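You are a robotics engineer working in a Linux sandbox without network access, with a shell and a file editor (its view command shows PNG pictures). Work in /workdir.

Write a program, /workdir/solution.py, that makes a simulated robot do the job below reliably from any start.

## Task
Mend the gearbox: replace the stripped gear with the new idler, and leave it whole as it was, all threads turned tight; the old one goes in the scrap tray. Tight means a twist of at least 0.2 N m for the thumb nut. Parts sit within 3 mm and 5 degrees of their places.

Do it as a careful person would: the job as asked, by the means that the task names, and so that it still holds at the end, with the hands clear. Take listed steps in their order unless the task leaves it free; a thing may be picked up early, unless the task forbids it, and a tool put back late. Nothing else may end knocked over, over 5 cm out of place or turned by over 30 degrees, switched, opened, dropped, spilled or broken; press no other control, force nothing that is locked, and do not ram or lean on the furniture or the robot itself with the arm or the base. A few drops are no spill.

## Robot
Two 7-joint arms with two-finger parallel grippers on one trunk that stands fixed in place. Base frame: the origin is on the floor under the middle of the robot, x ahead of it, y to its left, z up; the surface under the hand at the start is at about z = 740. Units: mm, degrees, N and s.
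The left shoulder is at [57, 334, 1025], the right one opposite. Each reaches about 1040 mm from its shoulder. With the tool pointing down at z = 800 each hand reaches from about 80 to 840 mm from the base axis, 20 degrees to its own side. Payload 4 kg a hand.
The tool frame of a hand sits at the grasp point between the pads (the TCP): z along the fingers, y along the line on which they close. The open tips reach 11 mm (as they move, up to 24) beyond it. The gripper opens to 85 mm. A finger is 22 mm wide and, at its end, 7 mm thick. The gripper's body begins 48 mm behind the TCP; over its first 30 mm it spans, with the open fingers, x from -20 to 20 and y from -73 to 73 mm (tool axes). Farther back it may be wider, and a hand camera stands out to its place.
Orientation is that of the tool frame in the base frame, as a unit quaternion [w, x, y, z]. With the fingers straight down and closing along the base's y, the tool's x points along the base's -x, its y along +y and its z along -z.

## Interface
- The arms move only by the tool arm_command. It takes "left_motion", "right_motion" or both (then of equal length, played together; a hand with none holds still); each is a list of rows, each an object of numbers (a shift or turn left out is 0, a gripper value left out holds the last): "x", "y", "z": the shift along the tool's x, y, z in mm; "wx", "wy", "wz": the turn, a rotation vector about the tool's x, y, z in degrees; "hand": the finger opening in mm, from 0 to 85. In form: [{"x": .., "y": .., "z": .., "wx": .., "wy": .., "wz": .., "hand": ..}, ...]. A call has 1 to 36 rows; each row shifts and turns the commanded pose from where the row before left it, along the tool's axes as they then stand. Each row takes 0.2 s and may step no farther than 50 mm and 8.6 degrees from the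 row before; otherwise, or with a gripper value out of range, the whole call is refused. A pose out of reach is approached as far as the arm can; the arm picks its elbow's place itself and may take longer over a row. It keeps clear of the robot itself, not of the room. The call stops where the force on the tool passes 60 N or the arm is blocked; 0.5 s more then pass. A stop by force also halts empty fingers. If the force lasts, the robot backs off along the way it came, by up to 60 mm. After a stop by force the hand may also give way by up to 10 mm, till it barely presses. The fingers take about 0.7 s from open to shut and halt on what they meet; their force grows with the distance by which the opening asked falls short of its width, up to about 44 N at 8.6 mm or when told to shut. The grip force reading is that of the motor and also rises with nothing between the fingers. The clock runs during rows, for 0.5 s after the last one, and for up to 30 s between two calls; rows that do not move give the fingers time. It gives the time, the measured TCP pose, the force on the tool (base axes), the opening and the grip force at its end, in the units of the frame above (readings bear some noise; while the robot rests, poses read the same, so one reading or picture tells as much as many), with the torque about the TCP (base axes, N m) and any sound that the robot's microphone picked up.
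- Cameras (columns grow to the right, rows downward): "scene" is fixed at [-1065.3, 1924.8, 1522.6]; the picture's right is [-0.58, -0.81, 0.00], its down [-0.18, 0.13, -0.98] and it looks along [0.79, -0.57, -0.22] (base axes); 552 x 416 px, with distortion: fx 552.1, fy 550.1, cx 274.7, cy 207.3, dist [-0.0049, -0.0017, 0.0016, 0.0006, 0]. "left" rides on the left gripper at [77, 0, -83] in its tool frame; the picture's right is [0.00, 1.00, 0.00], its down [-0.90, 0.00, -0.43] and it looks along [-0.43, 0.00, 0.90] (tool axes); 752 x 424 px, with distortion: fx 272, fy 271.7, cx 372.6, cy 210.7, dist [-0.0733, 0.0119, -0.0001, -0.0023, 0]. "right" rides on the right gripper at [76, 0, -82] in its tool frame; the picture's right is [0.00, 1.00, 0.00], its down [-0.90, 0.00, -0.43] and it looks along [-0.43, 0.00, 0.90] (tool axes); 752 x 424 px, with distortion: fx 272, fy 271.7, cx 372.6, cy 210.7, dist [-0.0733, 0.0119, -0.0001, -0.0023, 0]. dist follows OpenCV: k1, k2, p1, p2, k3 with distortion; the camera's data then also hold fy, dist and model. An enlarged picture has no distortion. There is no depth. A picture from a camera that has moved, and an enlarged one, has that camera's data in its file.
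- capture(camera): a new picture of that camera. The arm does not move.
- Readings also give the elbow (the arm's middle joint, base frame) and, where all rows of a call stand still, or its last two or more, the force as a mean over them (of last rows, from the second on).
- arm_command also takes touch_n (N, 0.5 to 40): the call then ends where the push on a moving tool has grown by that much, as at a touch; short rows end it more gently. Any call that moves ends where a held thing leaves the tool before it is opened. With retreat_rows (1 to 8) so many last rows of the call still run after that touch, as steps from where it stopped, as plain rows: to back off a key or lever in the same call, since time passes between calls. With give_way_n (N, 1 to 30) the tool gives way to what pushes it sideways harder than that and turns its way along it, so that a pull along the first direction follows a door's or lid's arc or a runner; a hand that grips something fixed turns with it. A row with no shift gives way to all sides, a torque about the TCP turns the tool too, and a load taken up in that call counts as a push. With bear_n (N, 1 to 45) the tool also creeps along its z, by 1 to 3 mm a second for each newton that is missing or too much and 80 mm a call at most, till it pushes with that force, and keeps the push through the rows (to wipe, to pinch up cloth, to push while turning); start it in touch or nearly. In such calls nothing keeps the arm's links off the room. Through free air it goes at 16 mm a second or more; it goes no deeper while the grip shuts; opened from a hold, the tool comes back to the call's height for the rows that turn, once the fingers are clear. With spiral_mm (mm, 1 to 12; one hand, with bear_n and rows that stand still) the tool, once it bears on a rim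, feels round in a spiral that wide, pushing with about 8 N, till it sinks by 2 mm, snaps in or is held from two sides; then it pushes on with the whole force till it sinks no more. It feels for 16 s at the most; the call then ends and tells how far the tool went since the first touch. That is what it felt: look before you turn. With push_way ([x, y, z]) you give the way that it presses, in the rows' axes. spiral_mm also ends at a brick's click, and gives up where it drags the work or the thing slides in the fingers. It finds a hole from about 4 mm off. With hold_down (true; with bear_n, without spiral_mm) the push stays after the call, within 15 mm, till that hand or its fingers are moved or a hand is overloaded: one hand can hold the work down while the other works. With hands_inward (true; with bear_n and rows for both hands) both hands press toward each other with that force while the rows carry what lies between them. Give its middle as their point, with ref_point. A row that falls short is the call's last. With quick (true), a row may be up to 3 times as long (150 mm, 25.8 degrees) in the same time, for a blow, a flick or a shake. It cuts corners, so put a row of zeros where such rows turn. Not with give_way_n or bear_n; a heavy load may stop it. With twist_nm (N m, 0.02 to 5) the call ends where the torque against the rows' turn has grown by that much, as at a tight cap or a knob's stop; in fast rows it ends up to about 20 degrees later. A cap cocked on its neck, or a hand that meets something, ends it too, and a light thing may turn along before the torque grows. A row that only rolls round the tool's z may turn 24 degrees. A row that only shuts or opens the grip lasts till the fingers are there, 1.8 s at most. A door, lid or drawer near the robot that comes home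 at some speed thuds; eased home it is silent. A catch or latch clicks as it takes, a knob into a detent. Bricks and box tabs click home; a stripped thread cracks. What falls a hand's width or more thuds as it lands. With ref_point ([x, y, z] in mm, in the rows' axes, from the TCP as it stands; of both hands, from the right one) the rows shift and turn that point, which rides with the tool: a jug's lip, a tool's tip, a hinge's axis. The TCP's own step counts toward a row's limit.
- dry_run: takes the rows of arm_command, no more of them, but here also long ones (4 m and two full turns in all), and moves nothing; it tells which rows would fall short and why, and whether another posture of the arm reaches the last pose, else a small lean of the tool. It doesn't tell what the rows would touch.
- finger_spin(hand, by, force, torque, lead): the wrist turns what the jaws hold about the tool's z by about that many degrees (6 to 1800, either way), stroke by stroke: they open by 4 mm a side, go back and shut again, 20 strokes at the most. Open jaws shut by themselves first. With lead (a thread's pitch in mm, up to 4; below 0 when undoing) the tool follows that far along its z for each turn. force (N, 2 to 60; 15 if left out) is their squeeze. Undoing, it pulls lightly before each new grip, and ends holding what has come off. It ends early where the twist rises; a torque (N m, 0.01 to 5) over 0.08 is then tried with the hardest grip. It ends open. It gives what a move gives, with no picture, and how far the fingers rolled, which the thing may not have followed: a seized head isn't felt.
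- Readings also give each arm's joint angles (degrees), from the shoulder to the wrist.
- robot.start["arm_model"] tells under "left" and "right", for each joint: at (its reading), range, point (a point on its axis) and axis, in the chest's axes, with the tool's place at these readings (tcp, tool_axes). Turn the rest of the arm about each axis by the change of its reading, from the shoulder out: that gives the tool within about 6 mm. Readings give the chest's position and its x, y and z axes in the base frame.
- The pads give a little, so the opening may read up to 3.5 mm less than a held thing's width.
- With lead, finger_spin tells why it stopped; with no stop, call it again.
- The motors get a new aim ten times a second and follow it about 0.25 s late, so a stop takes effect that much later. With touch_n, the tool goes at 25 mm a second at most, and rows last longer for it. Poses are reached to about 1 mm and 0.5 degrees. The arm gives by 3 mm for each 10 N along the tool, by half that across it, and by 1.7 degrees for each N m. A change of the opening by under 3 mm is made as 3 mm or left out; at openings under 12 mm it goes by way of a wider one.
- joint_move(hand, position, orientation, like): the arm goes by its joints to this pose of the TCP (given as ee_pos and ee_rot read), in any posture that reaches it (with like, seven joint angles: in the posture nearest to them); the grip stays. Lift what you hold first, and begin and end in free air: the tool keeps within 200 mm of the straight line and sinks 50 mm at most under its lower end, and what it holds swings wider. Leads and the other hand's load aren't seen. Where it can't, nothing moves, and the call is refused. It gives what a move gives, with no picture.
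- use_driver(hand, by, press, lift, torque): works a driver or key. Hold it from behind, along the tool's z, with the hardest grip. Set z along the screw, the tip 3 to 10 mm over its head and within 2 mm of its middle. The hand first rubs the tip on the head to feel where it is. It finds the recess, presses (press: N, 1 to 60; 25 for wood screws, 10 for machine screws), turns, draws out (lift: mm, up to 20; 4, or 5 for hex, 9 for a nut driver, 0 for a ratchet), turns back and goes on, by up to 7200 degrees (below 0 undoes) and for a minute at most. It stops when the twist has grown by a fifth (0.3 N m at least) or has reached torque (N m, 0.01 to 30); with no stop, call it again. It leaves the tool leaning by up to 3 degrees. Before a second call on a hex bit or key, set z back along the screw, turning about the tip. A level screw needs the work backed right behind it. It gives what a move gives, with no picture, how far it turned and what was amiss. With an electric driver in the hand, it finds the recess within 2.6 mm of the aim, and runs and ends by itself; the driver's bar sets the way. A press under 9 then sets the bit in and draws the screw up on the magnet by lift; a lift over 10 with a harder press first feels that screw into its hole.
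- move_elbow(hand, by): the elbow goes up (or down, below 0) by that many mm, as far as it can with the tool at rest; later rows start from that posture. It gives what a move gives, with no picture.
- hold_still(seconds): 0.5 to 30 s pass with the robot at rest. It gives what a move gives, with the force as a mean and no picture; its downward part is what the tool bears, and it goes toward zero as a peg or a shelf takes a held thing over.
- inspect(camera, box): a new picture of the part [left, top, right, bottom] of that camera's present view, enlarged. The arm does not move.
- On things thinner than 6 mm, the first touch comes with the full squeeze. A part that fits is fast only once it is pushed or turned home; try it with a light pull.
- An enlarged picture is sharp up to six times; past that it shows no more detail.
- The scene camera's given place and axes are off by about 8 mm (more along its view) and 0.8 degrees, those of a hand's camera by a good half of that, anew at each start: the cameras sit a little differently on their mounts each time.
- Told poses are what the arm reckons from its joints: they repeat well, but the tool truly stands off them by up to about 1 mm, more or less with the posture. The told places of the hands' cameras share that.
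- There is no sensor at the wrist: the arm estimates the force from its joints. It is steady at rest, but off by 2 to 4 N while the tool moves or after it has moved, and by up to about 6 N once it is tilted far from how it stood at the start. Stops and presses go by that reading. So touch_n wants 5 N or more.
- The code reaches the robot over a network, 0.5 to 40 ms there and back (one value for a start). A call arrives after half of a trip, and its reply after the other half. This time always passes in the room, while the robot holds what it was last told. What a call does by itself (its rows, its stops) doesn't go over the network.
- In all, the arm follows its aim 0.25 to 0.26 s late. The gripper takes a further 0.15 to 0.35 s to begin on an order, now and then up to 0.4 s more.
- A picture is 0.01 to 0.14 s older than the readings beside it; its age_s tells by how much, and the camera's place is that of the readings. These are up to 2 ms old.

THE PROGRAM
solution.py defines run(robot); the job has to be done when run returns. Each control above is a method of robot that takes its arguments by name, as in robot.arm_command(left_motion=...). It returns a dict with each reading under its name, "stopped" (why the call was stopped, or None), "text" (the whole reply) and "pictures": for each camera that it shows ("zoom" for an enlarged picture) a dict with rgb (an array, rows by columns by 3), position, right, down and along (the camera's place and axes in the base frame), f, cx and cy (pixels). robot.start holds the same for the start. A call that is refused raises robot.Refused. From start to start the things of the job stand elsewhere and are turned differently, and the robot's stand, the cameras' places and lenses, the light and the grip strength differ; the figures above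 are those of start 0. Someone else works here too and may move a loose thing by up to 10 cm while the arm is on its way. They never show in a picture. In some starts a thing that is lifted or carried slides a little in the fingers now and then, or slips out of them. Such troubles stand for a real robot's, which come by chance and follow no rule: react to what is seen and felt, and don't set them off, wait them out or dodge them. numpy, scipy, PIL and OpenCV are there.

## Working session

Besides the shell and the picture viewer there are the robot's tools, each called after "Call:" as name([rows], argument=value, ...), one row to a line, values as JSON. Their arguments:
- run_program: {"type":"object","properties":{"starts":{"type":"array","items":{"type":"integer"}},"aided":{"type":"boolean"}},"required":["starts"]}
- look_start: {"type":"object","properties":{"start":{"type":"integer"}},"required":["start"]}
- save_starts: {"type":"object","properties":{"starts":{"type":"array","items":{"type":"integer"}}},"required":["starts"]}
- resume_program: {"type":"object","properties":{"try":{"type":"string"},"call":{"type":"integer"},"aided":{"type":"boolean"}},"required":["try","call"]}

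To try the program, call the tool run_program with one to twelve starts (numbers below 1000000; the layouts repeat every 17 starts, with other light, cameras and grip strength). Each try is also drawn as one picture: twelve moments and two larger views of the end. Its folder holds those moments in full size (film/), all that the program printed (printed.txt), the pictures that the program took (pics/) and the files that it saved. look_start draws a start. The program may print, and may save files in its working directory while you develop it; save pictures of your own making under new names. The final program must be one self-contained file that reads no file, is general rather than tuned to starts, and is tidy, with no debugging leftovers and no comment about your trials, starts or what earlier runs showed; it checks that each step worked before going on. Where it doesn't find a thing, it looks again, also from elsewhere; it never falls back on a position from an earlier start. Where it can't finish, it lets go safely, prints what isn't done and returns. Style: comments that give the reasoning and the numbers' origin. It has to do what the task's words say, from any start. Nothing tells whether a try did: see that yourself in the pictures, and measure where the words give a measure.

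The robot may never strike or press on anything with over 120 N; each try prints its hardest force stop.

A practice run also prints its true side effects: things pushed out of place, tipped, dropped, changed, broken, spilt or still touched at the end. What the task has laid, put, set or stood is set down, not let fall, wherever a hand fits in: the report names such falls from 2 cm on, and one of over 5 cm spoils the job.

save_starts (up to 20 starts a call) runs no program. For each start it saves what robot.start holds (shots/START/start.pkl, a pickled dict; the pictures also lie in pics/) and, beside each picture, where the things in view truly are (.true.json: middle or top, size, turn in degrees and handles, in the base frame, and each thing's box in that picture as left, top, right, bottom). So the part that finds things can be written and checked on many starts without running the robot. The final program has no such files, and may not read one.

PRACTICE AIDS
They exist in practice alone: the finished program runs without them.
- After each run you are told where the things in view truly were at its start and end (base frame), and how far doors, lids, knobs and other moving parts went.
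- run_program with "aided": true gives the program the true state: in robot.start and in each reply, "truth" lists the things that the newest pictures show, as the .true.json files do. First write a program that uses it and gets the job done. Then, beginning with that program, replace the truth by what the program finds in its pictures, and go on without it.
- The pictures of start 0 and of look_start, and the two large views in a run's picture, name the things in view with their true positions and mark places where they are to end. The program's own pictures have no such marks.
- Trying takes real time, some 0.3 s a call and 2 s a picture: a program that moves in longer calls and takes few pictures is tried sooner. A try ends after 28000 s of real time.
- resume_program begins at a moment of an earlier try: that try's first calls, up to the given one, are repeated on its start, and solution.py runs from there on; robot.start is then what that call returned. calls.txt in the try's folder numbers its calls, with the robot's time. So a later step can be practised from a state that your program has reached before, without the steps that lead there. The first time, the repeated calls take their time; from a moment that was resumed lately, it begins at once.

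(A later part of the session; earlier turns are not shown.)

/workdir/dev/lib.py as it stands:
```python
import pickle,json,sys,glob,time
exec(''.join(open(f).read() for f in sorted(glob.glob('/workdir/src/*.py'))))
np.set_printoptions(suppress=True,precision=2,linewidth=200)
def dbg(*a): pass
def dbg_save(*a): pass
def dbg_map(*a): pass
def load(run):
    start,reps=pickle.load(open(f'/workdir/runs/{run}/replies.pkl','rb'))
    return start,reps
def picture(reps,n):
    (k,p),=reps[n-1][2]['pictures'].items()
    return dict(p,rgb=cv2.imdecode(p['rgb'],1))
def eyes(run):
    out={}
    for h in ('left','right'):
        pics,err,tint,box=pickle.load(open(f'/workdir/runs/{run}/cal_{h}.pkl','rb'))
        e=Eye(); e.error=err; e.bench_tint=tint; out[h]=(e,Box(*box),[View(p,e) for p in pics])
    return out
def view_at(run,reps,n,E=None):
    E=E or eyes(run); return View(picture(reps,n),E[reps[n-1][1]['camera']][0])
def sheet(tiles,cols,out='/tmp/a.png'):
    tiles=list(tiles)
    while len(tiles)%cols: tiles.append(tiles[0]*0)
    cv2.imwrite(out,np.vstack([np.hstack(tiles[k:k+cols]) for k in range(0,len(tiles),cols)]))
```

```bash
cd /workdir; cat src/55_rescue.py
```

```text
# ---------------------------------------------------------------------------- fetching
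# The tool's leans for setting a part down. The two at the ends are a quarter turn apart; beyond
# them the gripper or the camera comes too near the bench.
REST_LEANS = (-56, -48, -40, -30, -20, -10, 0, 10, 20, 28, 34)

# A way to hold a fallen part: the tool's axes, the index of the cylinder between the pads, the
# tool's lean when the part is set down again, and the part's slant then (None: as it comes).
Way = namedtuple("Way", "axes handle lean slant")


def ways_to_hold(kind, lie):
    """Across a cylinder, the pads hold the part square, and leaning the tool over turns it: from
    upside down onto its side, and from there upright. Where there is no room for that, a round
    part is pinched from any side, just to fetch it out."""
    frame = turn(bearing(lie.axis) * UP) @ turn([0.0, slant(lie.axis), 0.0])
    ends = [(0, 0)] if kind is COVER else {(0, 0), *((tip, kind.widest) for tip in (0, 90, -90, 180))}
    for spin in range(0, 360, 15):
        for lean, (tip, handle) in product(REST_LEANS, ends):
            axes = frame @ Pose(None, spin, lean_tilt(lean + tip)).axes
            if slant(-axes[:, 2]) < 2 - REST_LEANS[0] and abs(axes[2, 1]) < 0.6:
                yield Way(axes, handle, lean, abs(tip))
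        for lean in () if kind is COVER else (0, 20, -20):
            yield Way(Pose(None, spin, lean_tilt(lean)).axes, kind.widest, lean, None)


def place_in_pads(kind, lie, way):
    """Where the tool has to be, how wide the part is there, and how much of it the pads cover
    (in mm). The part goes as deep as it can while the fingertips clear what it rests on, both
    now and when it is set down."""
    _, top, foot = kind.body[way.handle]
    middle, axis = lie.face - lie.axis * (top + foot) / 2, lie.axis @ way.axes
    shapes = [(shape - middle) @ way.axes for shape in lie.shapes(kind)]
    body = np.vstack(shapes)
    across = (body if way.slant is None else shapes[way.handle])[:, 1]
    width = float(np.ptp(across))
    tips, end = finger_outline(width)[:12], tip_reach(width)
    limits = [(-axes[2], body) for axes in (way.axes, Pose(None, 0.0, lean_tilt(way.lean)).axes)]
    if way.handle == 0 and kind is not NUT:
        limits.append((-axis, shapes[0]))       # the disc or plate beneath the hub
    at = np.array([0.0, -(across.max() + across.min()) / 2, end - 8.0])
    for down, points in limits:
        in_pad = down * [1, 0, 1]
        at += max(0.0, (tips @ down).max() + 1.5 - ((at + points) @ down).max()) * in_pad / (in_pad @ in_pad)
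    line = at + np.outer(np.linspace(-0.5, 0.5, 21) * (foot - top), axis)
    covered = np.mean((np.abs(line[:, 0]) < 10.5) & (line[:, 2] < end - 0.5)) * (foot - top)
    return middle - way.axes @ at, width, float(covered)


def resting_grip(kind, lie, way, pose):
    """The grip as if the part were upright when the tool leans as it will for setting it down.
    The bearing of a part on its side is that of its top."""
    rest = Pose(None, 0.0, lean_tilt(way.lean))
    down, body = -rest.axes[2], (np.vstack(lie.shapes(kind)) - pose.place) @ pose.axes
    middle = (lie.face - lie.axis * kind.height / 2 - pose.place) @ pose.axes
    mark = (lie.frame[:, 0] if kind is COVER else lie.axis) @ pose.axes
    return Grip(middle + down * (((body - middle) @ down).max() - kind.height), rest.tilt, bearing(rest.axes @ mark))


class Worker(Mover):
    """Finding and taking parts, also those that have been moved or have fallen."""

    def __init__(self, robot):
        super().__init__(robot)
        self.box = self.tray = None
        self.parts = []

    # ---- searching
    def without_others(self, part, views):
        """The views without what might be mistaken for the part; the floor is as yellow as brass."""
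        pinion = [self.box.point(PINION_AT, height) + PINION_RADIUS * heading(angle)
                  for height in (GEAR_SEAT, PINION_TOP) for angle in range(0, 360, 30)]
        shapes = [np.array(pinion)] + [shape for other in self.parts if other is not part and not other.astray
                                       for shape in other.shapes()[:len(other.kind.body)]]
        return [view.without(shapes, self.map.on_top(view)) for view in views]

    def guesses(self, part):
        """Places where the part may be: first around its last one, then all over the bench."""
        last, kind = part.face, part.kind
        looks = [("brass", 6), ("white", 10)] if kind is COVER else [(kind.colour, kind.radius - 1), (kind.colour, 10)]
        for focus, height, reach in ((last, 190.0, 220.0), (self.box.middle, 300.0, 600.0)):
            views = self.without_others(part, self.views_of(focus, height=height))
            x, y = np.mgrid[-reach:reach:2.5, -reach:reach:2.5]
            area, found = last + np.dstack([x, y, 0 * x]), []
            for rank, (colour, radius) in enumerate(looks if views else []):
                for place, score in round_patches(views, colour, radius, BENCH_Z + 20.0, area):
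                    cell = self.map.cells(place)
                    if self.map.top[cell] and self.map.ground[cell] < 150:
                        found.append((gap(place, last) / 500 + 0.2 * rank + self.map.paper[cell] - score, place))
            found.sort(key=lambda entry: entry[0])
            dbg('candidates', part.label, [(round(float(-s), 2), p[:2].round()) for s, p in found[:5]])  #DBG
            given = []
            for _, place in found:
                if len(given) < 3 and all(gap(place, other) > 30 for other in given):
                    given.append(place)
                    yield place

    def study(self, part, guess):
        """How the part lies near the guess, from three sides; None if it isn't there."""
        hand, kind, views = self.nearer_hand(guess), part.kind, []
        self.use(hand)
        # High enough for a cover that lies askew on the studs.
        poses = list(filter(None, (self.viewpoint(hand, guess, roll, 0.0, 115.0, -15) for roll in (20, 150, 280))))
        if len(poses) < 2:
            return None
        for pose in sorted(poses, key=lambda pose: pose.yaw, reverse=hand.pose.yaw > hand.yaw_at(guess, 150)):
            self.travel(hand, pose, 85.0)
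            views.append(hand.zoom(at_height(guess, BENCH_Z + 25), 110.0 if kind is COVER else 55.0 + kind.radius))
        self.views += views
        if kind is COVER:
            hubs = [hand.box.point(SHAFT_AT - BUSH_BACK, GEAR_SEAT + IDLER.height), hand.box.point(PINION_AT, PINION_TOP)]
            lie = find_cover(views, guess, hand.bench, hubs + [other.face for other in self.parts if other is not part])
        else:
            lie = find_body(self.without_others(part, views), kind, guess, hand.bench, self.map.height_at)
        dbg_lie(self, hand, part, guess, views, lie)  #DBG
        return lie if lie.quality > (CoverMatcher.CLEAR if kind is COVER else 0.3) else None

    def search(self, part, guess):
        for place in chain([] if guess is None else [guess], self.guesses(part)):
            lie = self.study(part, place)
            if lie is not None:
                return lie
        raise Failed(f"the {part.label} is nowhere to be found")

    # ---- righting
    def solids(self, part):
        """Boxes for the known things round a part, finer than the map."""
        def on_box(along, half, height):
            return Footprint(self.box.point(along), self.box.yaw, half, height)

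        solids = [on_box(0, BOX_HALF, BASE_HEIGHT), *on_box(0, TUB_HALF, TUB_HEIGHT).walls(),
                  on_box(0, (65, 28), TUB_HEIGHT), on_box(SHAFT_AT - BUSH_BACK, (10, 10), SHAFT_TOP),
                  on_box(SHAFT_AT, (3, 3), SHAFT_TOP), *(on_box(along, (6, 6), STUD_TOP) for along in STUD_AT)]
        for other in self.parts:
            for shape in other.shapes() if other is not part else ():
                half = np.ptp(shape @ turn(other.yaw * UP), axis=0)[:2] / 2
                solids.append(Footprint(shape.mean(0), other.yaw, half, shape[:, 2].max() - BENCH_Z))
        return solids + (self.tray.walls() if self.tray else [])

    def best_hold(self, part, lie):
        """The way, hand, pose and opening that bring the part nearest to upright and have room."""
        def doubt(way):
            # A quarter turn that is left to do weighs more the longer it has gone on.
            quarters = (way.slant if way.slant is not None else slant(lie.axis) + 60) / 90
            failed = sum(np.trace(way.axes.T @ axes) > 2.85 for axes, missed in part.holds if missed)
            return (10 + 2 * len(part.holds)) * quarters + 12 * failed + (slant(-way.axes[:, 2]) + abs(way.lean)) / 30

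        solids, best = self.solids(part), (np.inf, None)
        for cost, way in sorted(((doubt(way), way) for way in ways_to_hold(part.kind, lie)), key=lambda e: e[0]):
            if cost > best[0]:
                break
            place, width, covered = place_in_pads(part.kind, lie, way)
            if covered < 3.5 or (place + HAND_OUTLINE[8:] @ way.axes.T)[:, 2].min() < BENCH_Z + 12:
                continue
            for play in (12.0, 5.0):
                fingers = place + np.vstack([finger_outline(width), finger_outline(width + play)]) @ way.axes.T
                room = np.array([solid.distance(fingers) for solid in solids])
                crowding = np.maximum(3 - room, 0).sum() + 25 * np.any(room < -1) + (12 - play) / 3
                for hand in self.hands:
                    pose = hand.pose_with(place, way.axes)
                    if abs(pose.yaw - hand.yaw_at(place, ROLL_RANGE / 2)) < ROLL_RANGE / 2:
                        total = (cost + crowding + 0.8 * max(0.0, 8 - covered) + self.strain(hand, pose)
                                 + (hand in self.parked))
                        if total < best[0]:
                            best = (total, (way, hand, pose, width + play))
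        if best[1] is None:
            raise Failed(f"the {part.label} lies where no hand can take it")
        dbg('hold', 'cost %.1f' % best[0], best[1][1].name, 'handle', best[1][0].handle, 'to', best[1][0].slant, 'lean', best[1][0].lean, 'from yaw %.0f' % best[1][2].yaw, best[1][2].tilt, 'open %.1f' % best[1][3], 'covered %.1f' % place_in_pads(part.kind, lie, best[1][0])[2])  #DBG
        return best[1]

    def can_be_righted(self, station):
        """Some hand has room to give a part here a quarter turn: one on its side is taken from
        beyond its top, one that is upside down from anywhere."""
        place = at_height(station.face, BENCH_Z + 30)
        period, yaw = (30.0, 0.0) if station.yaw is None else (360.0, station.yaw)
        return any(self.strain(hand, Pose(place, side, lean_tilt(lean))) < 3 for hand in self.hands
                   for lean, facing in ((REST_LEANS[-1], 180), (REST_LEANS[0], 0))
                   for side in hand.yaws(place, period, yaw + facing))

    def rescue(self, part, lie):
        """Take the fallen part and set it down in the open, nearer to upright if that can be done."""
        body = np.vstack(lie.shapes(part.kind))
        middle, half = (body.max(0) + body.min(0)) / 2, np.ptp(body, axis=0)[:2] / 2
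        heap = Footprint(middle, 0.0, half, body[:, 2].max() - BENCH_Z)
        self.map.survey(self.views, {**self.map.things, part.label: heap})
        self.map.note(part.label, None)
        way, hand, pose, opening = self.best_hold(part, lie)
        part.holds.append((way.axes, True))
        self.map.note(part.label, heap)
        self.use(hand)
        before = pose._replace(place=pose.place - 18 * pose.axes[:, 2])
        self.travel(hand, before.raised(15), opening)
        touched = hand.feel(before) or hand.feel(pose)
        arrived = np.linalg.norm(hand.pose.place - pose.place) < 3.5
        if arrived:
            hand.set_opening(0)
        dbg('rescue', part.label, 'touched', touched, hand.pose.place - pose.place, 'w', hand.opening)  #DBG
        if not arrived or hand.opening < EMPTY:
            hand.set_opening(opening)
            hand.move([before, before.raised(15)] if arrived else [hand.pose.raised(30)], 8.0)
            return
        hand.part, hand.grip = part, resting_grip(part.kind, lie, way, hand.pose)
        self.lift(hand)
        left = slant(lie.axis) if way.slant is None else way.slant
        # If it can't be turned where it lay, it has to go somewhere else.
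        away = 40.0 * len(part.holds) ** 0.5 if left > slant(lie.axis) - 30 else 0.0
        yaws = [(abs(by) / 3, hand.pose.yaw + hand.grip.twist + by) for by in range(-180, 180, 45)]
        self.lay_aside(hand, middle,
                       lambda station: left < 20 or (gap(station.face, middle) >= away and self.can_be_righted(station)),
                       yaws if 20 < left < 160 else None)
        part.astray, part.holds[-1] = way.slant != 0, (way.axes, False)

    def recover(self, part, insist=False):
        """Find a part that is astray and see that it stands upright, on the bench or over its seat.
        With insist it is set down anew even if it seems to stand well on the bench."""
        guess = None
        while part.astray:
            if len(part.holds) > 12:
                raise Failed(f"the {part.label} couldn't be stood upright")
            lie = self.search(part, guess)
            part.face, part.yaw = lie.face, bearing(lie.frame[:, 0])
            standing = at_height(lie.face, self.hands[0].bench + part.kind.height)
            if slant(lie.axis) < 15 and part.is_over_seat():
                part.face, part.astray = at_height(part.seat, lie.face[2]), False
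            elif slant(lie.axis) < 15 and abs(lie.face[2] - standing[2]) < 3 and not insist:
                part.face, part.astray = standing, False
            else:
                self.rescue(part, lie)
                guess, insist = part.face, False

    # ---- taking
    def examine(self, hand, part):
        """Measure a part that stands near its last place, from above. False if it isn't there."""
        radius, reach = (62.0, 55.0) if part.kind is COVER else (42.0, 16.0)
        view = hand.zoom(part.face, radius)
        lie = measure(view, part.kind, part.face, UP, reach, (0.0, 5.0), may_tip=False)
        dbg('examine', part.label, lie and (lie.face, lie.face - part.face, 'yaw %.1f' % bearing(lie.frame[:, 0]), 'q %.2f' % lie.quality))  #DBG
        if lie is None or abs(lie.face[2] - part.face[2]) > 9 or slant(lie.axis) > 8:
            return False
        if part.kind in (OLD_GEAR, IDLER) and lie.quality < 0.4:
            return False
        # If it stands as high as it should, that height is surer than the one from its size.
        level = abs(lie.face[2] - part.face[2]) < (2.5 if part.kind is COVER else 5)
        part.face = view.on_plane(view.project(lie.face), part.face[2]) if level else lie.face
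        part.yaw = bearing(lie.frame[:, 0])
        return True

    def approach(self, part, goal, hands):
        """Find the part and hover over it with the hand and grip that suit it and its goal.
        Gives the hand, the grip, and whether they can also serve the goal."""
        for attempt in range(4):
            self.recover(part, insist=attempt > 1)
            self.map.note(part.label, None)
            for _ in range(3):
                here, last, last_yaw = self.station_of(part), part.face, part.yaw
                direct = self.plan(part.kind, [here, goal], hands) if goal else None
                plan = direct or self.plan(part.kind, [here])
                if plan is None:
                    break
                hand, grip, pose = plan
                self.use(hand)
                self.travel(hand, pose.raised(HOVER), 60.0)
                if not self.examine(hand, part):
                    break
                if gap(part.face, last) < 8 and (part.kind is not COVER or abs(wrap(part.yaw - last_yaw)) < 8):
                    return hand, grip, direct is not None
            part.astray = True
        raise Failed(f"the {part.label} can't be got at")

    def close_on(self, hand, part, grip, yaw):
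        """From above it, put the fingers round the part and shut them."""
        pose = grip.pose(part.face, yaw)
        stopped = hand.move([pose.raised(part.kind.depth + 14)], 15.0, part.kind.width + 14)
        touched = stopped or hand.feel(pose)
        if not touched or hand.pose.place[2] < pose.place[2] + 2:
            hand.set_opening(0)
            dbg('close', part.label, hand.pose.place - pose.place, 'w', hand.opening, 'force', hand.readings[hand.name + '_grasp_force'], touched)  #DBG
            # The pads give, so the opening may read up to 3.5 mm less than the width.
            if -3.5 < hand.opening - part.kind.width < 1.5:
                return
            hand.set_opening(part.kind.width + 20)
        hand.move([hand.pose.raised(HOVER)], 10.0)
        raise Mishap(f"the fingers missed the {part.label}")

    def take(self, part, goal=None, hands=None):
        """Pick the part up with a hand that can bring it to the goal. If no one grip can, the
        part is first set down nearer."""
        for _ in range(3):
            hand, grip, direct = self.approach(part, goal, hands)
            yaw = hand.pose.yaw
            if part.kind is COVER:
                yaw += wrap(part.yaw - grip.twist - yaw)
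            self.close_on(hand, part, grip, yaw)
            hand.part, hand.grip, part.holds = part, grip._replace(twist=wrap(part.yaw - hand.pose.yaw)), []
            self.lift(hand)
            if direct or goal is None:
                return hand
            self.lay_aside_for(hand, goal)
        raise Failed(f"the {part.label} can't be brought within reach of its place")
```

```bash
cd /workdir; cat src/60_job.py
```

```text
# ---------------------------------------------------------------------------- the job
class Job(Worker):
    CLEAR_MATCH = 3.6           # a gearbox in plain view scores 4 to 5, other things under 3
    STROKE_MOST = 264.0         # eleven rows of rolling
    LOOSE_OPENING = NUT.width + 8
    SEATED = 3.0                # heights are good to 1.5 mm; a part that is caught stands 6 mm high or more

    def __init__(self, robot):
        super().__init__(robot)
        self.cover = self.old_gear = self.idler = None
        self.nuts, self.seated = {}, {}
        self.mesh_phase = None

    def steps(self):
        first, second = STUD_AT
        return [
            ("find the gearbox and calibrate the cameras", self.survey),
            ("take the first thumb nut off", lambda: self.take_nut_off(first)),
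            ("take the second thumb nut off", lambda: self.take_nut_off(second)),
            ("take the cover off", self.take_cover_off),
            ("put the stripped gear in the scrap tray", self.scrap_old_gear),
            ("fit the new idler", self.fit_idler),
            ("put the cover back", self.fit_cover),
            ("screw the first thumb nut tight", lambda: self.fit_nut(first)),
            ("screw the second thumb nut tight", lambda: self.fit_nut(second)),
            ("check the result and take the hands away", self.finish),
        ]

    # ---- getting to know the bench
    def survey(self):
        for hand in self.hands:
            hand.move([hand.pose.at_least(HIGH)], 30.0)
            if hand.is_contorted():
                hand.take_usual_posture()
        self.find_gearbox()
        self.update_map()
        for hand in self.hands[::-1]:
            self.calibrate(hand)
        self.box = self.hands[0].box
        self.update_map()
        self.list_parts()

    def find_gearbox(self):
        lookouts = [(hand, x, y, roll) for x, y, roll in ((450, 60, 60), (450, 380, 20), (560, 220, 200))
                    for hand in self.hands]
        while True:
            self.box, score = match_gearbox(self.views)
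            dbg('gearbox', self.box, score)  #DBG
            if score > self.CLEAR_MATCH:
                return
            if not lookouts:
                raise Failed("no gearbox is to be seen")
            hand, x, y, roll = lookouts.pop(0)
            self.use(hand)
            place = np.array([x, y * hand.side, HIGH])
            self.travel(hand, Pose(place, hand.yaw_at(place, roll), np.zeros(3)))
            self.views.append(hand.look())

    def update_map(self):
        things = {"gearbox": Footprint(self.box.middle, self.box.yaw, BOX_HALF, GEAR_SEAT + 3),
                  "gearbox top": Footprint(self.box.middle, self.box.yaw, COVER_HALF, NUT_SEAT + NUT.height)}
        self.map.survey(self.views, things)
        tray, share = match_tray(self.views, self.map.points, self.map.top)
        dbg('tray', tray, share)  #DBG
        if share > 0.5:
            self.tray = things["tray"] = tray
        for place, _ in round_patches(self.views, "white", 24, BENCH_Z + GEAR_FACE, self.map.points):
            if self.map.top[self.map.cells(place)] and self.map.is_low(place):
                things["idler"] = Footprint(place, 0.0, (IDLER.radius,) * 2, IDLER.height)
                break
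        dbg('idler', things.get('idler'))  #DBG
        self.map.survey(self.views, things)
        dbg_map(self)  #DBG

    def calibrate(self, hand):
        """Look at the nuts and the knob from all sides. Rolling the wrist shows how the camera
        sits beside the tool's axis, leaning it how far the camera is behind the fingertips."""
        self.use(hand)
        along = min(STUD_AT, key=lambda a: gap(self.box.point(a), hand.shoulder))
        focus, box, sightings, views = self.box.point(0.5 * along), self.box, [], []
        overview = self.viewpoint(hand, focus, 10, 0.0, HIGH - BENCH_Z)
        if overview is not None:
            self.travel(hand, overview, 85.0)
            self.views.append(hand.look())
            self.update_map()
        for stances in (((10, 0), (100, -20), (100, 0), (190, 0), (280, -20), (280, 0)),
                        ((235, 0), (145, -15), (145, 0), (55, 0), (10, 20))):
            for roll, lean in stances:
                pose = self.viewpoint(hand, focus, roll, lean)
                if pose is None:
                    continue
                self.travel(hand, pose, 85.0)
                views.append(hand.look())
                sightings += sight_marks(views[-1], box, 28.0 if len(views) < 4 else 12.0)
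                if len(sightings) > 1:
                    box, _ = adjust(hand.eye, box, sightings)
            # Now that the places are known, find every face again, close to where it belongs.
            sightings = [s for view in views for s in sight_marks(view, box, 3.0)]
            if len(sightings) < 2:
                continue
            box, misses = adjust(hand.eye, box, sightings)
            good = [s for s, miss in zip(sightings, misses) if miss < 0.6]
            dbg('calibrated', hand.name, hand.eye.error, box, len(views), misses.round(1))  #DBG
            dbg_save('cal_' + hand.name, (views, box))  #DBG
            if len(good) >= 8 and len({id(s[0]) for s in good}) >= 4:
                hand.box, _ = adjust(hand.eye, box, good)
                self.box = hand.box
                self.views += views
                return
        raise Failed(f"the {hand.name} camera couldn't be calibrated on the gearbox")

    def list_parts(self):
        box = self.box
        self.nuts = {along: Part(NUT, f"thumb nut {k + 1}", box.point(along, NUT_SEAT + NUT.height))
                     for k, along in enumerate(STUD_AT)}
        self.cover = Part(COVER, "cover", box.point(SHAFT_AT, COVER_SEAT + COVER.height), box.yaw)
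        self.old_gear = Part(OLD_GEAR, "stripped gear", box.point(SHAFT_AT, GEAR_SEAT + OLD_GEAR.height))
        self.idler, seen = Part(IDLER, "idler", self.old_gear.seat), self.map.things.get("idler")
        self.idler.face = at_height(seen.middle if seen else box.middle, box.middle[2] + IDLER.height)
        self.parts = [*self.nuts.values(), self.cover, self.old_gear, self.idler]
        # Nothing is taken apart before the new gear has been seen.
        if seen is None:
            self.idler.astray = True
            self.approach(self.idler, None, None)
            self.map.note(self.idler.label, self.idler.footprint())
        # The cover needs the most room, so its place is booked before the nuts get theirs.
        plan = self.plan(COVER, [self.station_of(self.cover)])
        if plan is None:
            raise Failed("the cover is out of reach")
        station = self.free_station(self.cover, plan[0], plan[1], toward_robot(self.cover.face),
                                    self.leads_to(COVER, self.cover_station(self.box)))
        self.map.note(self.cover.label, Part(COVER, "", station.face, station.yaw).footprint())

    def cover_station(self, box):
        return Station(box.point(SHAFT_AT, COVER_SEAT + COVER.height), box.yaw, SMALL_LEAN, True)

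    # ---- threads
    def nut_hand(self, along):
        face = self.box.point(along)
        return min(self.hands, key=lambda hand: gap(face, hand.shoulder))

    def stroke_yaws(self, hand, face):
        """The widest range of yaw through which the hand can turn above a stud."""
        grip, yaws = planned_grip(NUT, 0), hand.yaws(face, 6.0)
        strains = np.array([self.strain(hand, grip.pose(face, yaw), hover=25.0) for yaw in yaws])
        if np.isfinite(strains.min()):
            for allowed in (4.0, 7.0, 20.0):
                runs, count = ndimage.label(strains < strains.min() + allowed)
                run = max((yaws[runs == k + 1] for k in range(count)), key=len)
                if run[-1] - run[0] >= (150 if allowed < 20 else 60):
                    spare = max(0.0, run[-1] - run[0] - self.STROKE_MOST) / 2
                    return run[0] + spare, run[-1] - spare
        raise Failed("the hand has no room to turn a thumb nut")

    def stand_over_nut(self, hand, along, rise, yaw):
        """Put the open fingers round the nut, with the tool on the stud's axis."""
        pose = planned_grip(NUT, 0).pose(hand.box.point(along, NUT_SEAT + NUT.height + rise), yaw)
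        now = hand.pose
        if gap(now.place, pose.place) > 5 or abs(now.yaw - yaw) > 10 or now.place[2] > pose.place[2] + 10:
            self.travel(hand, pose.raised(28), NUT.width + 14)
            hand.move([pose.raised(NUT.depth + 6)], 8.0)
            if hand.feel(pose) and hand.pose.place[2] > pose.place[2] + 3:
                raise Mishap("the fingers met something over the nut")
        hand.move([pose], 4.0)

    def nut_rise(self, hand, along):
        """How high the nut between the open fingers stands over its seat. Its size tells that,
        and so does its place in the picture, since it is on the stud's axis."""
        seat = hand.box.point(along, NUT_SEAT + NUT.height)
        guess = at_height(seat, hand.pose.to_world(planned_grip(NUT, 0).face)[2])
        view = hand.zoom(guess, 26.0)
        face = find_face(view, NUT.rings, guess, 4.0, 3, (0.0, 4.0, -4.0))
        if face.quality < 0.5 or gap(face.centre, seat) > 3:
            raise Mishap("the nut is not to be seen on its stud")
        place = view.camera()[0]
        ray = face.centre - place
        on_axis = place[2] + ray[2] * (ray[:2] @ (seat - place)[:2]) / (ray[:2] @ ray[:2])
        dbg('nut rise %.2f' % ((on_axis + face.centre[2]) / 2 - seat[2]), 'by size', face.centre - seat, 'q %.2f' % face.quality)  #DBG
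        return float((on_axis + face.centre[2]) / 2 - seat[2])

    def stroke(self, hand, yaw):
        """Shut on the nut and turn it till the tool has this yaw, following the thread."""
        stopped = hand.send([{"hand": 0.0}] + roll_rows(yaw - hand.pose.yaw, THREAD_PITCH))
        dbg('stroke', hand.pose.place, 'yaw %.0f' % hand.pose.yaw, 'w', hand.opening, hand.readings[hand.name + '_wrist_force'], hand.readings[hand.name + '_wrist_torque'][2], stopped or '')  #DBG
        if stopped or abs(hand.opening - NUT.width) > 3.5:
            raise Mishap(f"the nut wasn't turned ({stopped or 'it is not between the fingers'})")

    def wind_back(self, hand, yaw):
        stopped = hand.send([{"hand": self.LOOSE_OPENING}] + roll_rows(yaw - hand.pose.yaw))
        if stopped:
            raise Mishap(f"turning the open hand back was cut short ({stopped})")

    def comes_up(self, hand):
        """A light pull: 4 mm up is 13 N on the arm's springs. Tells whether the nut follows."""
        before = hand.pose.place[2]
        hand.send([{"z": -2.0}] * 2 + [{}] * 2)
        dbg('pull %.1f' % (hand.pose.place[2] - before))  #DBG
        if hand.pose.place[2] - before > 2.2:
            return True
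        hand.send([{"z": 2.0}] * 2)
        return False

    def is_on_stud(self, nut):
        self.recover(nut)
        return nut.is_over_seat()

    def take_nut_off(self, along):
        nut, hand = self.nuts[along], self.nut_hand(along)
        if self.is_on_stud(nut):
            self.unscrew(hand, along)
        else:
            hand = self.take(nut)
        self.lay_aside_for(hand, Station(hand.box.point(along, NUT_SEAT + NUT.height), None, (0,), True))

    def unscrew(self, hand, along):
        """Turn the nut up its thread, stroke by stroke, and end holding it."""
        nut, seat = self.nuts[along], hand.box.point(along, NUT_SEAT + NUT.height)
        low, high = self.stroke_yaws(hand, seat)
        self.use(hand)
        self.stand_over_nut(hand, along, 0.0, low)
        rise = self.nut_rise(hand, along)
        self.seated.setdefault(along, rise)
        rise -= self.seated[along]
        while rise < THREAD_LENGTH + 2:
            self.stroke(hand, high)
            rise += THREAD_PITCH * (high - low) / 360
            if rise > THREAD_LENGTH and self.comes_up(hand):
                hand.part, hand.grip = nut, planned_grip(NUT, 0)
                self.lift(hand)
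                return
            self.wind_back(hand, low)
            self.stand_over_nut(hand, along, min(rise, THREAD_LENGTH), low)
        raise Mishap(f"{nut.label} is still on its thread")

    def fit_nut(self, along):
        nut, hand = self.nuts[along], self.nut_hand(along)
        seat = hand.box.point(along, NUT_SEAT + NUT.height)
        low, high = self.stroke_yaws(hand, seat)
        if not self.is_on_stud(nut):
            self.take(nut, Station(seat, None, (0,), True), [hand])
            self.start_thread(hand, along, low, high)
        self.tighten(hand, along, low, high)

    def start_thread(self, hand, along, low, high):
        """Lower the nut onto the stud and turn it about its own axis till a pull shows it fast."""
        nut, start = hand.part, hand.box.point(along, NUT_SEAT + NUT.height + THREAD_LENGTH)
        self.lower_onto(hand, start, lambda grip: high, STUD_TOP - NUT_SEAT - THREAD_LENGTH)
        # 1.5 mm on the arm's springs is a push of 5 N, which keeps the threads in touch.
        face = hand.pose.to_world(hand.grip.face) - 1.5 * UP
        drop = THREAD_PITCH * (high - low) / 360
        stopped = hand.move([hand.grip.pose(face - share * drop * UP, high + share * (low - high))
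                             for share in np.linspace(0, 1, int((high - low) / 8) + 1)], 2.0)
        hand.send([{"z": -1.5}])
        if stopped or self.comes_up(hand):
            self.lift(hand)
            raise Mishap(f"{nut.label} didn't take the thread")
        hand.part, nut.face = None, start - drop * UP
        self.wind_back(hand, high)

    def tighten(self, hand, along, low, high):
        """Turn the nut down till the fingers, with their whole force, slip on it. That takes
        0.3 to 0.5 N m, more than the 0.2 asked for and too little to harm the thread.
        The arm's torque estimate is too coarse to show this, so the camera does: the nut is as
        low as it was at first, and further turning doesn't lower it. Heights repeat to about
        0.15 mm, so they are compared over more than a millimetre of thread."""
        nut, seat = self.nuts[along], hand.box.point(along, NUT_SEAT + NUT.height)
        drop = THREAD_PITCH * (high - low) / 360
        self.use(hand)
        self.stand_over_nut(hand, along, nut.face[2] - seat[2], high)
        rise = self.nut_rise(hand, along) - self.seated[along]
        for _ in range(TRIES):
            strokes = max(int(round(rise / drop)), int(np.ceil(1.1 / drop)))
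            for done in range(1, strokes + 1):
                self.stroke(hand, low)
                self.wind_back(hand, high)
                self.stand_over_nut(hand, along, max(rise - done * drop, drop / 2), high)
            before, rise = rise, self.nut_rise(hand, along) - self.seated[along]
            nut.face = seat + max(rise, 0.0) * UP
            if before - rise < strokes * drop / 2 and before < 2:
                if rise > 1.2:
                    break
                hand.move([hand.pose.raised(NUT.depth + 14)], 8.0)
                return
        raise Failed(f"{nut.label} doesn't go down to its seat")

    # ---- fitting parts on pins
    def lower_onto(self, hand, seat, yaw_for, entry):
        """Lower the held part over its pins till its face is at the seat; entry is how far above
        the seat it meets them. The chamfers catch it from about 1.5 mm off. If it lands on the
        pins, it is measured again and then tried a little to each side."""
        part = hand.part
        for shift in ((0, 0), (0, 0), (1.5, 0), (-1.5, 0), (0, 1.5), (0, -1.5)):
            self.travel(hand, hand.grip.pose(seat, yaw_for(hand.grip)).raised(entry + 12))
            if not self.check_grip(hand) or np.linalg.norm(hand.grip.tilt) > 12:
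                break
            pose = hand.grip.pose(seat + [*shift, 0], yaw_for(hand.grip))
            # Two short legs: the second takes out what the joints' friction left of the first.
            hand.move([pose.raised(entry + 8)], 6.0)
            hand.move([pose.raised(entry + 4)], 4.0)
            for force in (TOUCH, NUDGE, NUDGE):
                off = hand.pose.place - pose.place  #DBG
                hand.feel(hand.pose._replace(place=at_height(hand.pose.place, pose.place[2] - 6)), force)
                above = hand.pose.place[2] - pose.place[2]
                dbg('lowered', part.label, force, 'above %.1f' % above, 'off before', off[:2], 'after', (hand.pose.place - pose.place)[:2], 'yaw off %.1f' % (hand.pose.yaw - pose.yaw))  #DBG
                if part.kind is IDLER and self.SEATED < above < entry - 10:
                    above = self.mesh(hand, seat, pose)
                if above < self.SEATED:
                    return
            self.lift(hand)
        raise Mishap(f"the {part.label} doesn't go down to its seat")

    def mesh(self, hand, seat, pose):
        """The idler rests on the other gears' teeth: turn it to and fro under a light push till
        the teeth find their gaps. Gives how far it is still above the seat."""
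        for by in (4, 8, -4, -8, 12, -12, 20, -20):
            height = hand.pose.place[2] - pose.place[2]
            hand.move([hand.grip.pose(seat, pose.yaw + by).raised(height - 1.0)], 2.0)
            hand.feel(hand.grip.pose(seat, pose.yaw + by).raised(-4))
            above = hand.pose.place[2] - pose.place[2]
            dbg('mesh', by, 'above %.1f' % above)  #DBG
            if above < self.SEATED:
                break
        return above

    def is_seated(self, hand, part, seat):
        """After letting go: the part's face is where it belongs."""
        part.face = seat
        view = hand.zoom(seat, 36.0)
        face = find_face(view, part.kind.rings, seat, 6.0, 3)
        dbg('seated?', part.label, face.centre - seat, 'q %.2f' % face.quality)  #DBG
        return face.quality > 0.4 and gap(face.centre, seat) < 2.5 and abs(face.centre[2] - seat[2]) < 3.5

    # ---- cover and gears
    def take_cover_off(self):
        hand = self.take(self.cover)
        self.lay_aside_for(hand, self.cover_station(hand.box))

    def find_tray(self, views):
        """Bring the tray's place up to date. Tells whether it is still where it was thought to be.
        The fingers and what they hold may hide half of it."""
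        last = self.tray
        tray, share = match_tray(views, self.map.points, self.map.top) if views else (None, 0.0)
        dbg('tray', tray, share)  #DBG
        if share < 0.35:
            self.tray = None
            raise Mishap("the scrap tray is not to be seen")
        self.tray = tray
        self.map.note("tray", tray)
        return last is not None and gap(tray.middle, last.middle) < 12

    def tray_station(self):
        face = at_height(self.tray.middle, self.box.middle[2] + TRAY_FLOOR + OLD_GEAR.height)
        return Station(face, None, ANY_LEAN[:9], True)

    def is_in_tray(self, part):
        return self.tray is not None and self.tray.beyond(part.face) < -10

    def scrap_old_gear(self):
        gear = self.old_gear
        if self.tray is None:
            self.find_tray(self.views_of(self.box.middle, (20, 110, 200), 300.0))
        if self.mesh_phase is None:
            # Its teeth show how the new gear's have to stand to mesh with both neighbours.
            self.approach(gear, self.tray_station(), None)
            self.mesh_phase = gear.yaw
        hand = self.take(gear, self.tray_station())
        for _ in range(TRIES):
            pose = self.best_pose(hand, hand.grip, self.tray_station())[1]
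            if pose is None:
                break
            self.travel(hand, pose.raised(40))
            if self.find_tray([hand.look()]) and self.set_down(hand, self.tray_station()):
                hand.move([hand.pose.raised(20)], 10.0, 60.0)
                self.find_tray([hand.look()])
                if self.examine(hand, gear) and self.is_in_tray(gear):
                    return
                break
        raise Mishap("the stripped gear isn't in the tray")

    def fit_idler(self):
        seat_for = lambda box: box.point(SHAFT_AT, GEAR_SEAT + IDLER.height)
        hand = self.take(self.idler, Station(seat_for(self.box), None, SMALL_LEAN, True))
        seat = seat_for(hand.box)
        station = Station(seat, self.mesh_phase, SMALL_LEAN, True)
        pose = self.best_pose(hand, hand.grip, station, 360 / TEETH)[1]
        if pose is None:
            raise Mishap("the idler's shaft is out of reach with this grip")
        self.lower_onto(hand, seat, lambda grip: pose.yaw + wrap(self.mesh_phase - grip.twist - pose.yaw, 360 / TEETH),
                        SHAFT_TOP - GEAR_SEAT)
        self.release(hand)
        if not self.is_seated(hand, self.idler, seat):
            raise Mishap("the idler is not on its seat")

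    def fit_cover(self):
        hand = self.take(self.cover, self.cover_station(self.box))
        station = self.cover_station(hand.box)
        pose = self.best_pose(hand, hand.grip, station)[1]
        if pose is None:
            raise Mishap("the cover's place is out of reach with this grip")
        self.lower_onto(hand, station.face, lambda grip: pose.yaw + wrap(station.yaw - grip.twist - pose.yaw),
                        STUD_TOP - COVER_SEAT)
        self.release(hand)
        if not self.is_seated(hand, self.cover, station.face):
            raise Mishap("the cover is not on its seat")

    def finish(self):
        for hand in self.hands:
            self.park(hand)

    # ---- running the steps
    def persist(self, step):
        """Do a step, and after a mishap free the hands and do it again. A slip is nobody's
        mistake and is less likely to recur the same way, so it counts for less."""
        setbacks = 0.0
        while setbacks < TRIES:
            try:
                return step()
            except Mishap as mishap:
                print(f"Trying again: {mishap}.")
                dbg('MISHAP', mishap)  #DBG
                setbacks += 0.25 if isinstance(mishap, Slip) else 1.0
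                self.free_hands()
        raise Failed("it went wrong too often")

    def free_hands(self):
        for hand in self.hands:
            if hand.part is not None:
                try:
                    self.lay_aside(hand)
                except Mishap as mishap:
                    print(f"While setting it down: {mishap}.")
            if hand.part is None and hand.pose.place[2] < BENCH_Z + 110:
                if hand.opening > EMPTY:
                    hand.set_opening(max(hand.opening, self.LOOSE_OPENING))
                hand.move([hand.pose.raised(30)], 8.0)

    def give_up(self):
        """Leave nothing in the hands and nothing touched, as far as that can be done."""
        def let_go():
            for hand in self.hands:
                if hand.part is not None:
                    hand.feel(hand.pose.raised(-120))
                    self.release(hand)

        for action in (self.free_hands, let_go, *(lambda h=hand: self.park(h) for hand in self.hands)):
            try:
                action()
            except (Failed, Mishap, self.hands[0].robot.Refused) as trouble:
                print(f"While clearing up: {trouble}.")


def run(robot):
    job = Job(robot)
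    steps = job.steps()
    for number, (name, step) in enumerate(steps):
        try:
            dbg('=====', name)  #DBG
            job.persist(step)
        except Exception as trouble:    # whatever it is, the hands must be left safe
            dbg(traceback.format_exc())  #DBG
            print(f"Stopped: {trouble}. Not done: " + "; ".join(name for name, _ in steps[number:]) + ".")
            job.give_up()
            return
    print("Done: the new idler is in, the gearbox is closed and tight, the stripped gear is in the tray.")
```

```bash
cd /workdir; cat dev/debug_tail.py; echo ------; cat dev/drop_any.py; echo -----; cat /tmp/g2.py; cat dev/ed.py; ls runs | tail -40
```

```text
# ======================================================================== development only
import pickle, time, traceback
np.set_printoptions(suppress=True, precision=2, linewidth=220)
_T = {'t': 0.0}
_log = open('log.txt', 'w')
def dbg(*a):
    print('%4.0f' % _T['t'], *a, file=_log); _log.flush()
def dbg_save(name, obj):
    views, box = obj
    pickle.dump(([v.picture for v in views], views[0].eye.error, views[0].eye.bench_tint, tuple(box)), open(name + '.pkl', 'wb'))
def dbg_map(job):
    m = job.map
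    h = m.ground.copy()
    im = np.zeros(h.shape + (3,), np.uint8)
    im[m.top > 0] = (60, 60, 60); im[m.bare] = (60, 140, 60)
    im[h > 0] = np.stack([h * 0 + 255, 255 - h * 0.9, h * 0.9], -1)[h > 0].astype(np.uint8)
    for p in m.things.values(): im[m.covered(p)] = im[m.covered(p)] // 2 + np.array([0, 0, 120], np.uint8)
    cv2.imwrite('map.png', cv2.resize(im[::-1, ::-1], None, fx=2, fy=2, interpolation=cv2.INTER_NEAREST))
_view_init = View.__init__
def _init(self, picture, eye):
    _view_init(self, picture, eye); self.picture = picture
View.__init__ = _init
class Spy:
    def __init__(s, robot):
        s._r = robot; s.start = robot.start; s.Refused = robot.Refused; s.replies = []; s.npic = 0
    def __getattr__(s, name):
        def call(**kw):
            r = getattr(s._r, name)(**kw)
            _T['t'] = r.get('time', _T['t'])
            s.replies.append((name, kw, r))
            extra = [x for x in r['text'].split('\n') if not x.startswith(('left_', 'right_', 'chest', 'time', 'left joints', 'right joints'))]
            if name == 'arm_command':
                extra = [x for x in extra if 'changed by as much' not in x]
                if extra: dbg('   call', len(s.replies), extra)
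            elif name in ('capture', 'inspect'):
                dbg('   pic call', len(s.replies), name)
            return r
        return call
_run = run
def run(robot):
    spy = Spy(robot)
    t0 = time.process_time()
    try:
        _run(spy)
    except Exception:
        print(traceback.format_exc()[-900:])
    print('time', _T['t'], 'calls', len(spy.replies), 'cpu %.0f' % (time.process_time() - t0))
    reps = []
    for name, kw, r in spy.replies:
        r = dict(r)
        if 'pictures' in r: r['pictures'] = {k: dict(v, rgb=cv2.imencode('.png', v['rgb'])[1]) for k, v in r['pictures'].items()}
        reps.append((name, kw, r))
    pickle.dump((dict(robot.start), reps), open('replies.pkl', 'wb'))
_LIES = []
def dbg_lie(job, hand, part, guess, views, lie):
    middle = lie.face - lie.axis * part.kind.height / 2
    truth = hand.robot.replies[-1][2].get('truth') or []
    name = {'cover': 'gearbox cover'}.get(part.kind.name, part.kind.name)
    if part.kind is COVER: middle = middle - SHAFT_AT * lie.frame[:, 0]
    near = sorted((t for t in truth if t['name'] == name), key=lambda t: gap(t['centre'], middle))[:1]
    t = near[0] if near else None
    dbg('LIE', len(_LIES), part.label, middle.round(1), 'slant %.0f az %.0f q %.2f' % (slant(lie.axis), bearing(lie.axis), lie.quality), ('| err %s tilt %s' % ((middle - t['centre']).round(0), t['tilt'])) if t else '')
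    wipe = [np.array(s) for o in job.parts if o is not part and not o.astray for s in o.shapes()[:len(o.kind.body)]]
    _LIES.append(dict(kind=part.kind.name, guess=guess, pics=[dict(v.picture, rgb=cv2.imencode('.png', v.rgb)[1]) for v in views], err=hand.eye.error, tint=hand.eye.bench_tint, bench=hand.bench, box=tuple(job.box), wipe=wipe, truth=t, lie=tuple(lie)))
    pickle.dump(_LIES, open('lies.pkl', 'wb'))
------


def drop(job, hand, rng, ends):
    """Test only: let go of the part somewhere along a carry, at the height of a real one."""
    a, b = ends
    share = rng.uniform(0, 1.0)
    spot = a + share * (b - a) + np.r_[rng.uniform(-8, 8, 2), 0]
    way = heading(bearing(b - a) + rng.choice([0, 180]))
    pose = hand.grip.pose(at_height(spot, hand.bench + hand.part.kind.height + 35 + (1 - share) * 35), hand.pose.yaw)
    job.travel(hand, pose._replace(place=pose.place - 15 * way))
    now = hand.pose
    lift = max(0, max(job.map.lift_needed(job.outline(hand, now._replace(place=now.place + k * way))) for k in (10, 20, 30, 40)))
    hand.move([now.raised(lift)], 10.0)
    now = hand.pose
    rows = hand.rows_through([(now._replace(place=now.place + 40 * way), 13.0)])
    rows[0]['hand'] = hand.opening + 5
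    part, hand.part = hand.part, None
    hand.send(rows + [{}] * 6)
    hand.part = part
    dbg('DROPPED at', hand.pose.place)
    try: hand.lose_part()
    except Mishap: pass
    job.free_hands()

def _run(robot):
    job = Job(robot)
    rng = np.random.default_rng(int(abs(robot.start['left_ee_pos'][0]) * 1000 + robot.start['right_ee_pos'][2] * 10))
    steps = job.steps()
    def drops(part, a, b, n):
        for k in range(n):
            def step():
                hand = job.take(part)
                dbg('RECOVERED', part.label, k)
                drop(job, hand, rng, (at_height(a, 740), at_height(b, 740)))
            job.persist(step)
    for number, (name, step) in enumerate(steps):
        try:
            dbg('=====', name)
            job.persist(step)
            if number == 3:
                drops(job.cover, job.box.point(SHAFT_AT), job.cover.face, DROPS[0])
                job.persist(lambda: job.lay_aside_for(job.take(job.cover), job.cover_station(job.box)))
                job.approach(job.old_gear, None, None); job.mesh_phase = job.old_gear.yaw + PHASE_ERROR
                drops(job.old_gear, job.box.point(SHAFT_AT), job.tray.middle, DROPS[1])
            if number == 4:
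                drops(job.idler, job.box.point(SHAFT_AT), job.idler.face, DROPS[2])
            if number == LAST: break
        except Exception as f:
            print('FAILED', name, f); dbg('FAILED', traceback.format_exc()); job.give_up(); return
    print('all recovered')
DROPS, PHASE_ERROR, LAST = (0, 3, 3), 7.0, 6
-----
exec(open('/workdir/dev/lib.py').read())
import os
from multiprocessing import Pool
cv2.setNumThreads(1)
K={k.name:k for k in (NUT,OLD_GEAR,IDLER)}
def job(run):
    global dbg
    start,reps=load(run); E=eyes(run); out=[]; msg=[]
    dbg=lambda *a: msg.append(a[1])
    m=BenchMap(); B=E['left'][1]
    things = {"gearbox": Footprint(B.middle, B.yaw, BOX_HALF, GEAR_SEAT + 3),"gearbox top": Footprint(B.middle, B.yaw, COVER_HALF, NUT_SEAT + NUT.height)}
    m.survey(E['left'][2]+E['right'][2]+[View(start['pictures'][h],E[h][0]) for h in E],things); last=None
    for k,L in enumerate(pickle.load(open(f'/workdir/runs/{run}/lies.pkl','rb'))):
        t=L['truth']
        if L['kind'] not in sys.argv[2].split(',') or not t or (last and np.linalg.norm(np.array(t['centre'])-last['centre'])<3 and abs(t['tilt']-last['tilt'])<8): continue
        last=t; kind=K[L['kind']]
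        e=Eye(); e.error=L['err']; e.bench_tint=L['tint']
        V=[View(dict(p,rgb=cv2.imdecode(p['rgb'],1)),e) for p in L['pics']]
        t0=time.time(); msg.clear()
        lie=find_body([v.without(L['wipe'],m.on_top(v)) for v in V],kind,L['guess'],L['bench'],m.height_at)
        mid=lie.face-lie.axis*kind.height/2
        out.append(f"{run} {k} slant {slant(lie.axis):.0f} ({t['tilt']}) q {lie.quality:.2f} {(mid-t['centre']).round(0)} {msg} was {slant(L['lie'][1][:,2]):.0f} {time.time()-t0:.0f}s")
    return out
runs=[f.split('/')[3] for f in sorted(glob.glob(f'/workdir/runs/{sys.argv[1]}*/lies.pkl'))]
with Pool(2) as p:
    for o in p.map(job,runs):
        for l in o: print(l)
def sub(f,a,b):
    f='/workdir/src/'+f.replace('.py','')+'.py'; s=open(f).read(); assert s.count(a)>=1,(f,a); open(f,'w').write(s.replace(a,b))
def between(f,a,z,b):
    f='/workdir/src/'+f.replace('.py','')+'.py'; s=open(f).read(); i=s.index(a); j=s.index(z,i) if z else len(s); open(f,'w').write(s[:i]+b+s[j:])
014_start4
014_start6
016_start18
017_start18
017_start19
017_start20
017_start21
017_start22
017_start25
018_start18
018_start19
018_start20
018_start21
018_start22
018_start25
019_start18
019_start22
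019_start25
019_start29
019_start32
020_start2
020_start3
020_start7
020_start8
021_start1
021_start18
021_start19
021_start20
021_start21
021_start23
021_start5
021_start7
022_start2
022_start3
022_start7
022_start8
023_start0
023_start10
023_start2
023_start8
```

```bash
cd /workdir; OMP_NUM_THREADS=1 timeout 550 python3 /tmp/g2.py 01 "thumb nut" 2>&1 | tail -60
```

```text
018_start19 7 slant 90 (90) q 0.74 [-0. -0.  0.] [] was 87 1s
018_start20 1 slant 90 (90) q 0.72 [-1.  0. -1.] [] was 95 1s
018_start20 2 slant 90 (90) q 0.70 [-1.  0. -1.] [] was 95 1s
018_start20 3 slant 90 (90) q 0.82 [-0.  0.  0.] [] was 86 1s
018_start20 4 slant 180 (180) q 0.89 [-0. -0. -0.] [] was 176 1s
018_start20 5 slant 90 (90) q 0.74 [-1.  0.  0.] [] was 95 1s
018_start20 6 slant 90 (90) q 0.72 [-1. -1. -0.] [] was 95 1s
018_start20 7 slant 90 (90) q 0.81 [-0.  0.  0.] [] was 90 1s
018_start20 8 slant 58 (58) q 0.86 [-1. -0.  1.] [] was 63 1s
018_start20 9 slant 180 (180) q 0.76 [-1.  0. -0.] [] was 176 1s
018_start20 10 slant 90 (90) q 0.73 [-1. -0. -1.] [] was 95 1s
018_start20 11 slant 90 (90) q 0.73 [-1. -0. -0.] [] was 95 1s
018_start20 15 slant 90 (90) q 0.71 [-1. -0. -1.] [] was 95 1s
018_start20 16 slant 0 (0) q 0.64 [-1. -0.  2.] [] was 0 1s
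018_start21 0 slant 58 (58) q 0.82 [-0.  0.  0.] [] was 65 1s
018_start21 1 slant 107 (0) q -0.02 [-3. 43.  2.] [] was 107 1s
018_start22 0 slant 180 (180) q 0.86 [-0.  0. -0.] [] was 176 1s
018_start22 1 slant 90 (90) q 0.68 [-0. -1. -1.] [] was 82 1s
018_start22 3 slant 90 (90) q 0.76 [-0. -0. -1.] [] was 90 1s
018_start22 4 slant 90 (90) q 0.66 [-1. -0. -1.] [] was 97 1s
018_start22 5 slant 90 (90) q 0.67 [-0. -1. -2.] [] was 97 1s
018_start22 6 slant 90 (90) q 0.67 [-1. -1. -1.] [] was 97 1s
018_start22 7 slant 90 (90) q 0.65 [-0. -0. -2.] [] was 97 1s
018_start25 0 slant 58 (58) q 0.85 [-2. -0.  1.] [] was 61 1s
018_start25 1 slant 180 (180) q 0.96 [-0.  1.  2.] [] was 176 1s
018_start25 2 slant 90 (90) q 0.84 [-1.  1.  1.] [] was 90 1s
018_start25 3 slant 58 (58) q 0.87 [-1.  1.  1.] [] was 63 1s
018_start25 5 slant 90 (90) q 0.76 [-0. -0.  0.] [] was 93 1s
018_start25 6 slant 90 (90) q 0.76 [ 0. -0. -0.] [] was 90 1s
018_start25 8 slant 90 (90) q 0.81 [-1.  1.  1.] [] was 90 1s
019_start18 0 slant 0 (58) q 1.00 [-3.  1. -3.] [] was 58 1s
019_start18 1 slant 0 (0) q 0.86 [0. 0. 3.] [] was 0 1s
019_start18 2 slant 180 (180) q 0.87 [-0.  1. -0.] [] was 180 1s
019_start18 3 slant 90 (90) q 0.74 [-0.  0.  1.] [] was 90 1s
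019_start18 4 slant 0 (0) q 0.87 [-0. -0.  3.] [] was 0 1s
019_start18 5 slant 0 (0) q 0.91 [-0. -0.  3.] [] was 0 1s
019_start22 0 slant 0 (0) q 0.73 [-0. -0.  2.] [] was 0 1s
019_start22 1 slant 90 (90) q 0.60 [-0. -2. -1.] [] was 90 1s
019_start22 2 slant 58 (58) q 0.84 [-0. -1. -0.] [] was 58 1s
019_start22 3 slant 0 (0) q 0.77 [-0. -1.  1.] [] was 0 1s
019_start22 4 slant 180 (180) q 0.54 [ 0. -0.  1.] [] was 180 1s
019_start22 5 slant 90 (90) q 0.69 [-0. -0. -1.] [] was 90 1s
019_start22 6 slant 180 (164) q 0.90 [-2. -0.  0.] [] was 166 1s
019_start22 7 slant 58 (58) q 0.89 [ 0. -0.  1.] [] was 58 1s
019_start25 1 slant 90 (90) q 0.82 [-1.  0.  1.] [] was 90 1s
019_start25 2 slant 0 (0) q 0.96 [-1.  0.  2.] [] was 0 1s
019_start25 5 slant 180 (180) q 0.97 [-1.  1.  1.] [] was 180 1s
019_start25 6 slant 90 (90) q 0.85 [-0.  0.  1.] [] was 90 1s
019_start29 0 slant 180 (180) q 0.79 [0. 0. 0.] [] was 180 1s
019_start29 1 slant 90 (90) q 0.70 [-0. -1.  0.] [] was 90 1s
019_start29 2 slant 58 (58) q 0.85 [ 1. -1. -1.] [] was 58 1s
019_start29 3 slant 90 (90) q 0.80 [ 1. -1. -1.] [] was 90 1s
019_start29 4 slant 180 (180) q 0.87 [ 0. -1. -0.] [] was 180 1s
019_start29 7 slant 90 (90) q 0.73 [-0. -0. -0.] [] was 90 1s
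019_start29 8 slant 90 (90) q 0.75 [-0. -0. -0.] [] was 90 1s
019_start32 1 slant 90 (90) q 0.81 [-0.  0. -0.] [] was 90 1s
019_start32 2 slant 90 (90) q 0.74 [ 0. -0. -0.] [] was 90 1s
019_start32 3 slant 58 (58) q 0.89 [ 0.  1. -1.] [] was 58 1s
019_start32 4 slant 4 (0) q 0.98 [ 0. -0.  1.] [] was 152 1s
019_start32 5 slant 180 (180) q 0.97 [ 1. -0.  1.] [] was 180 1s
```

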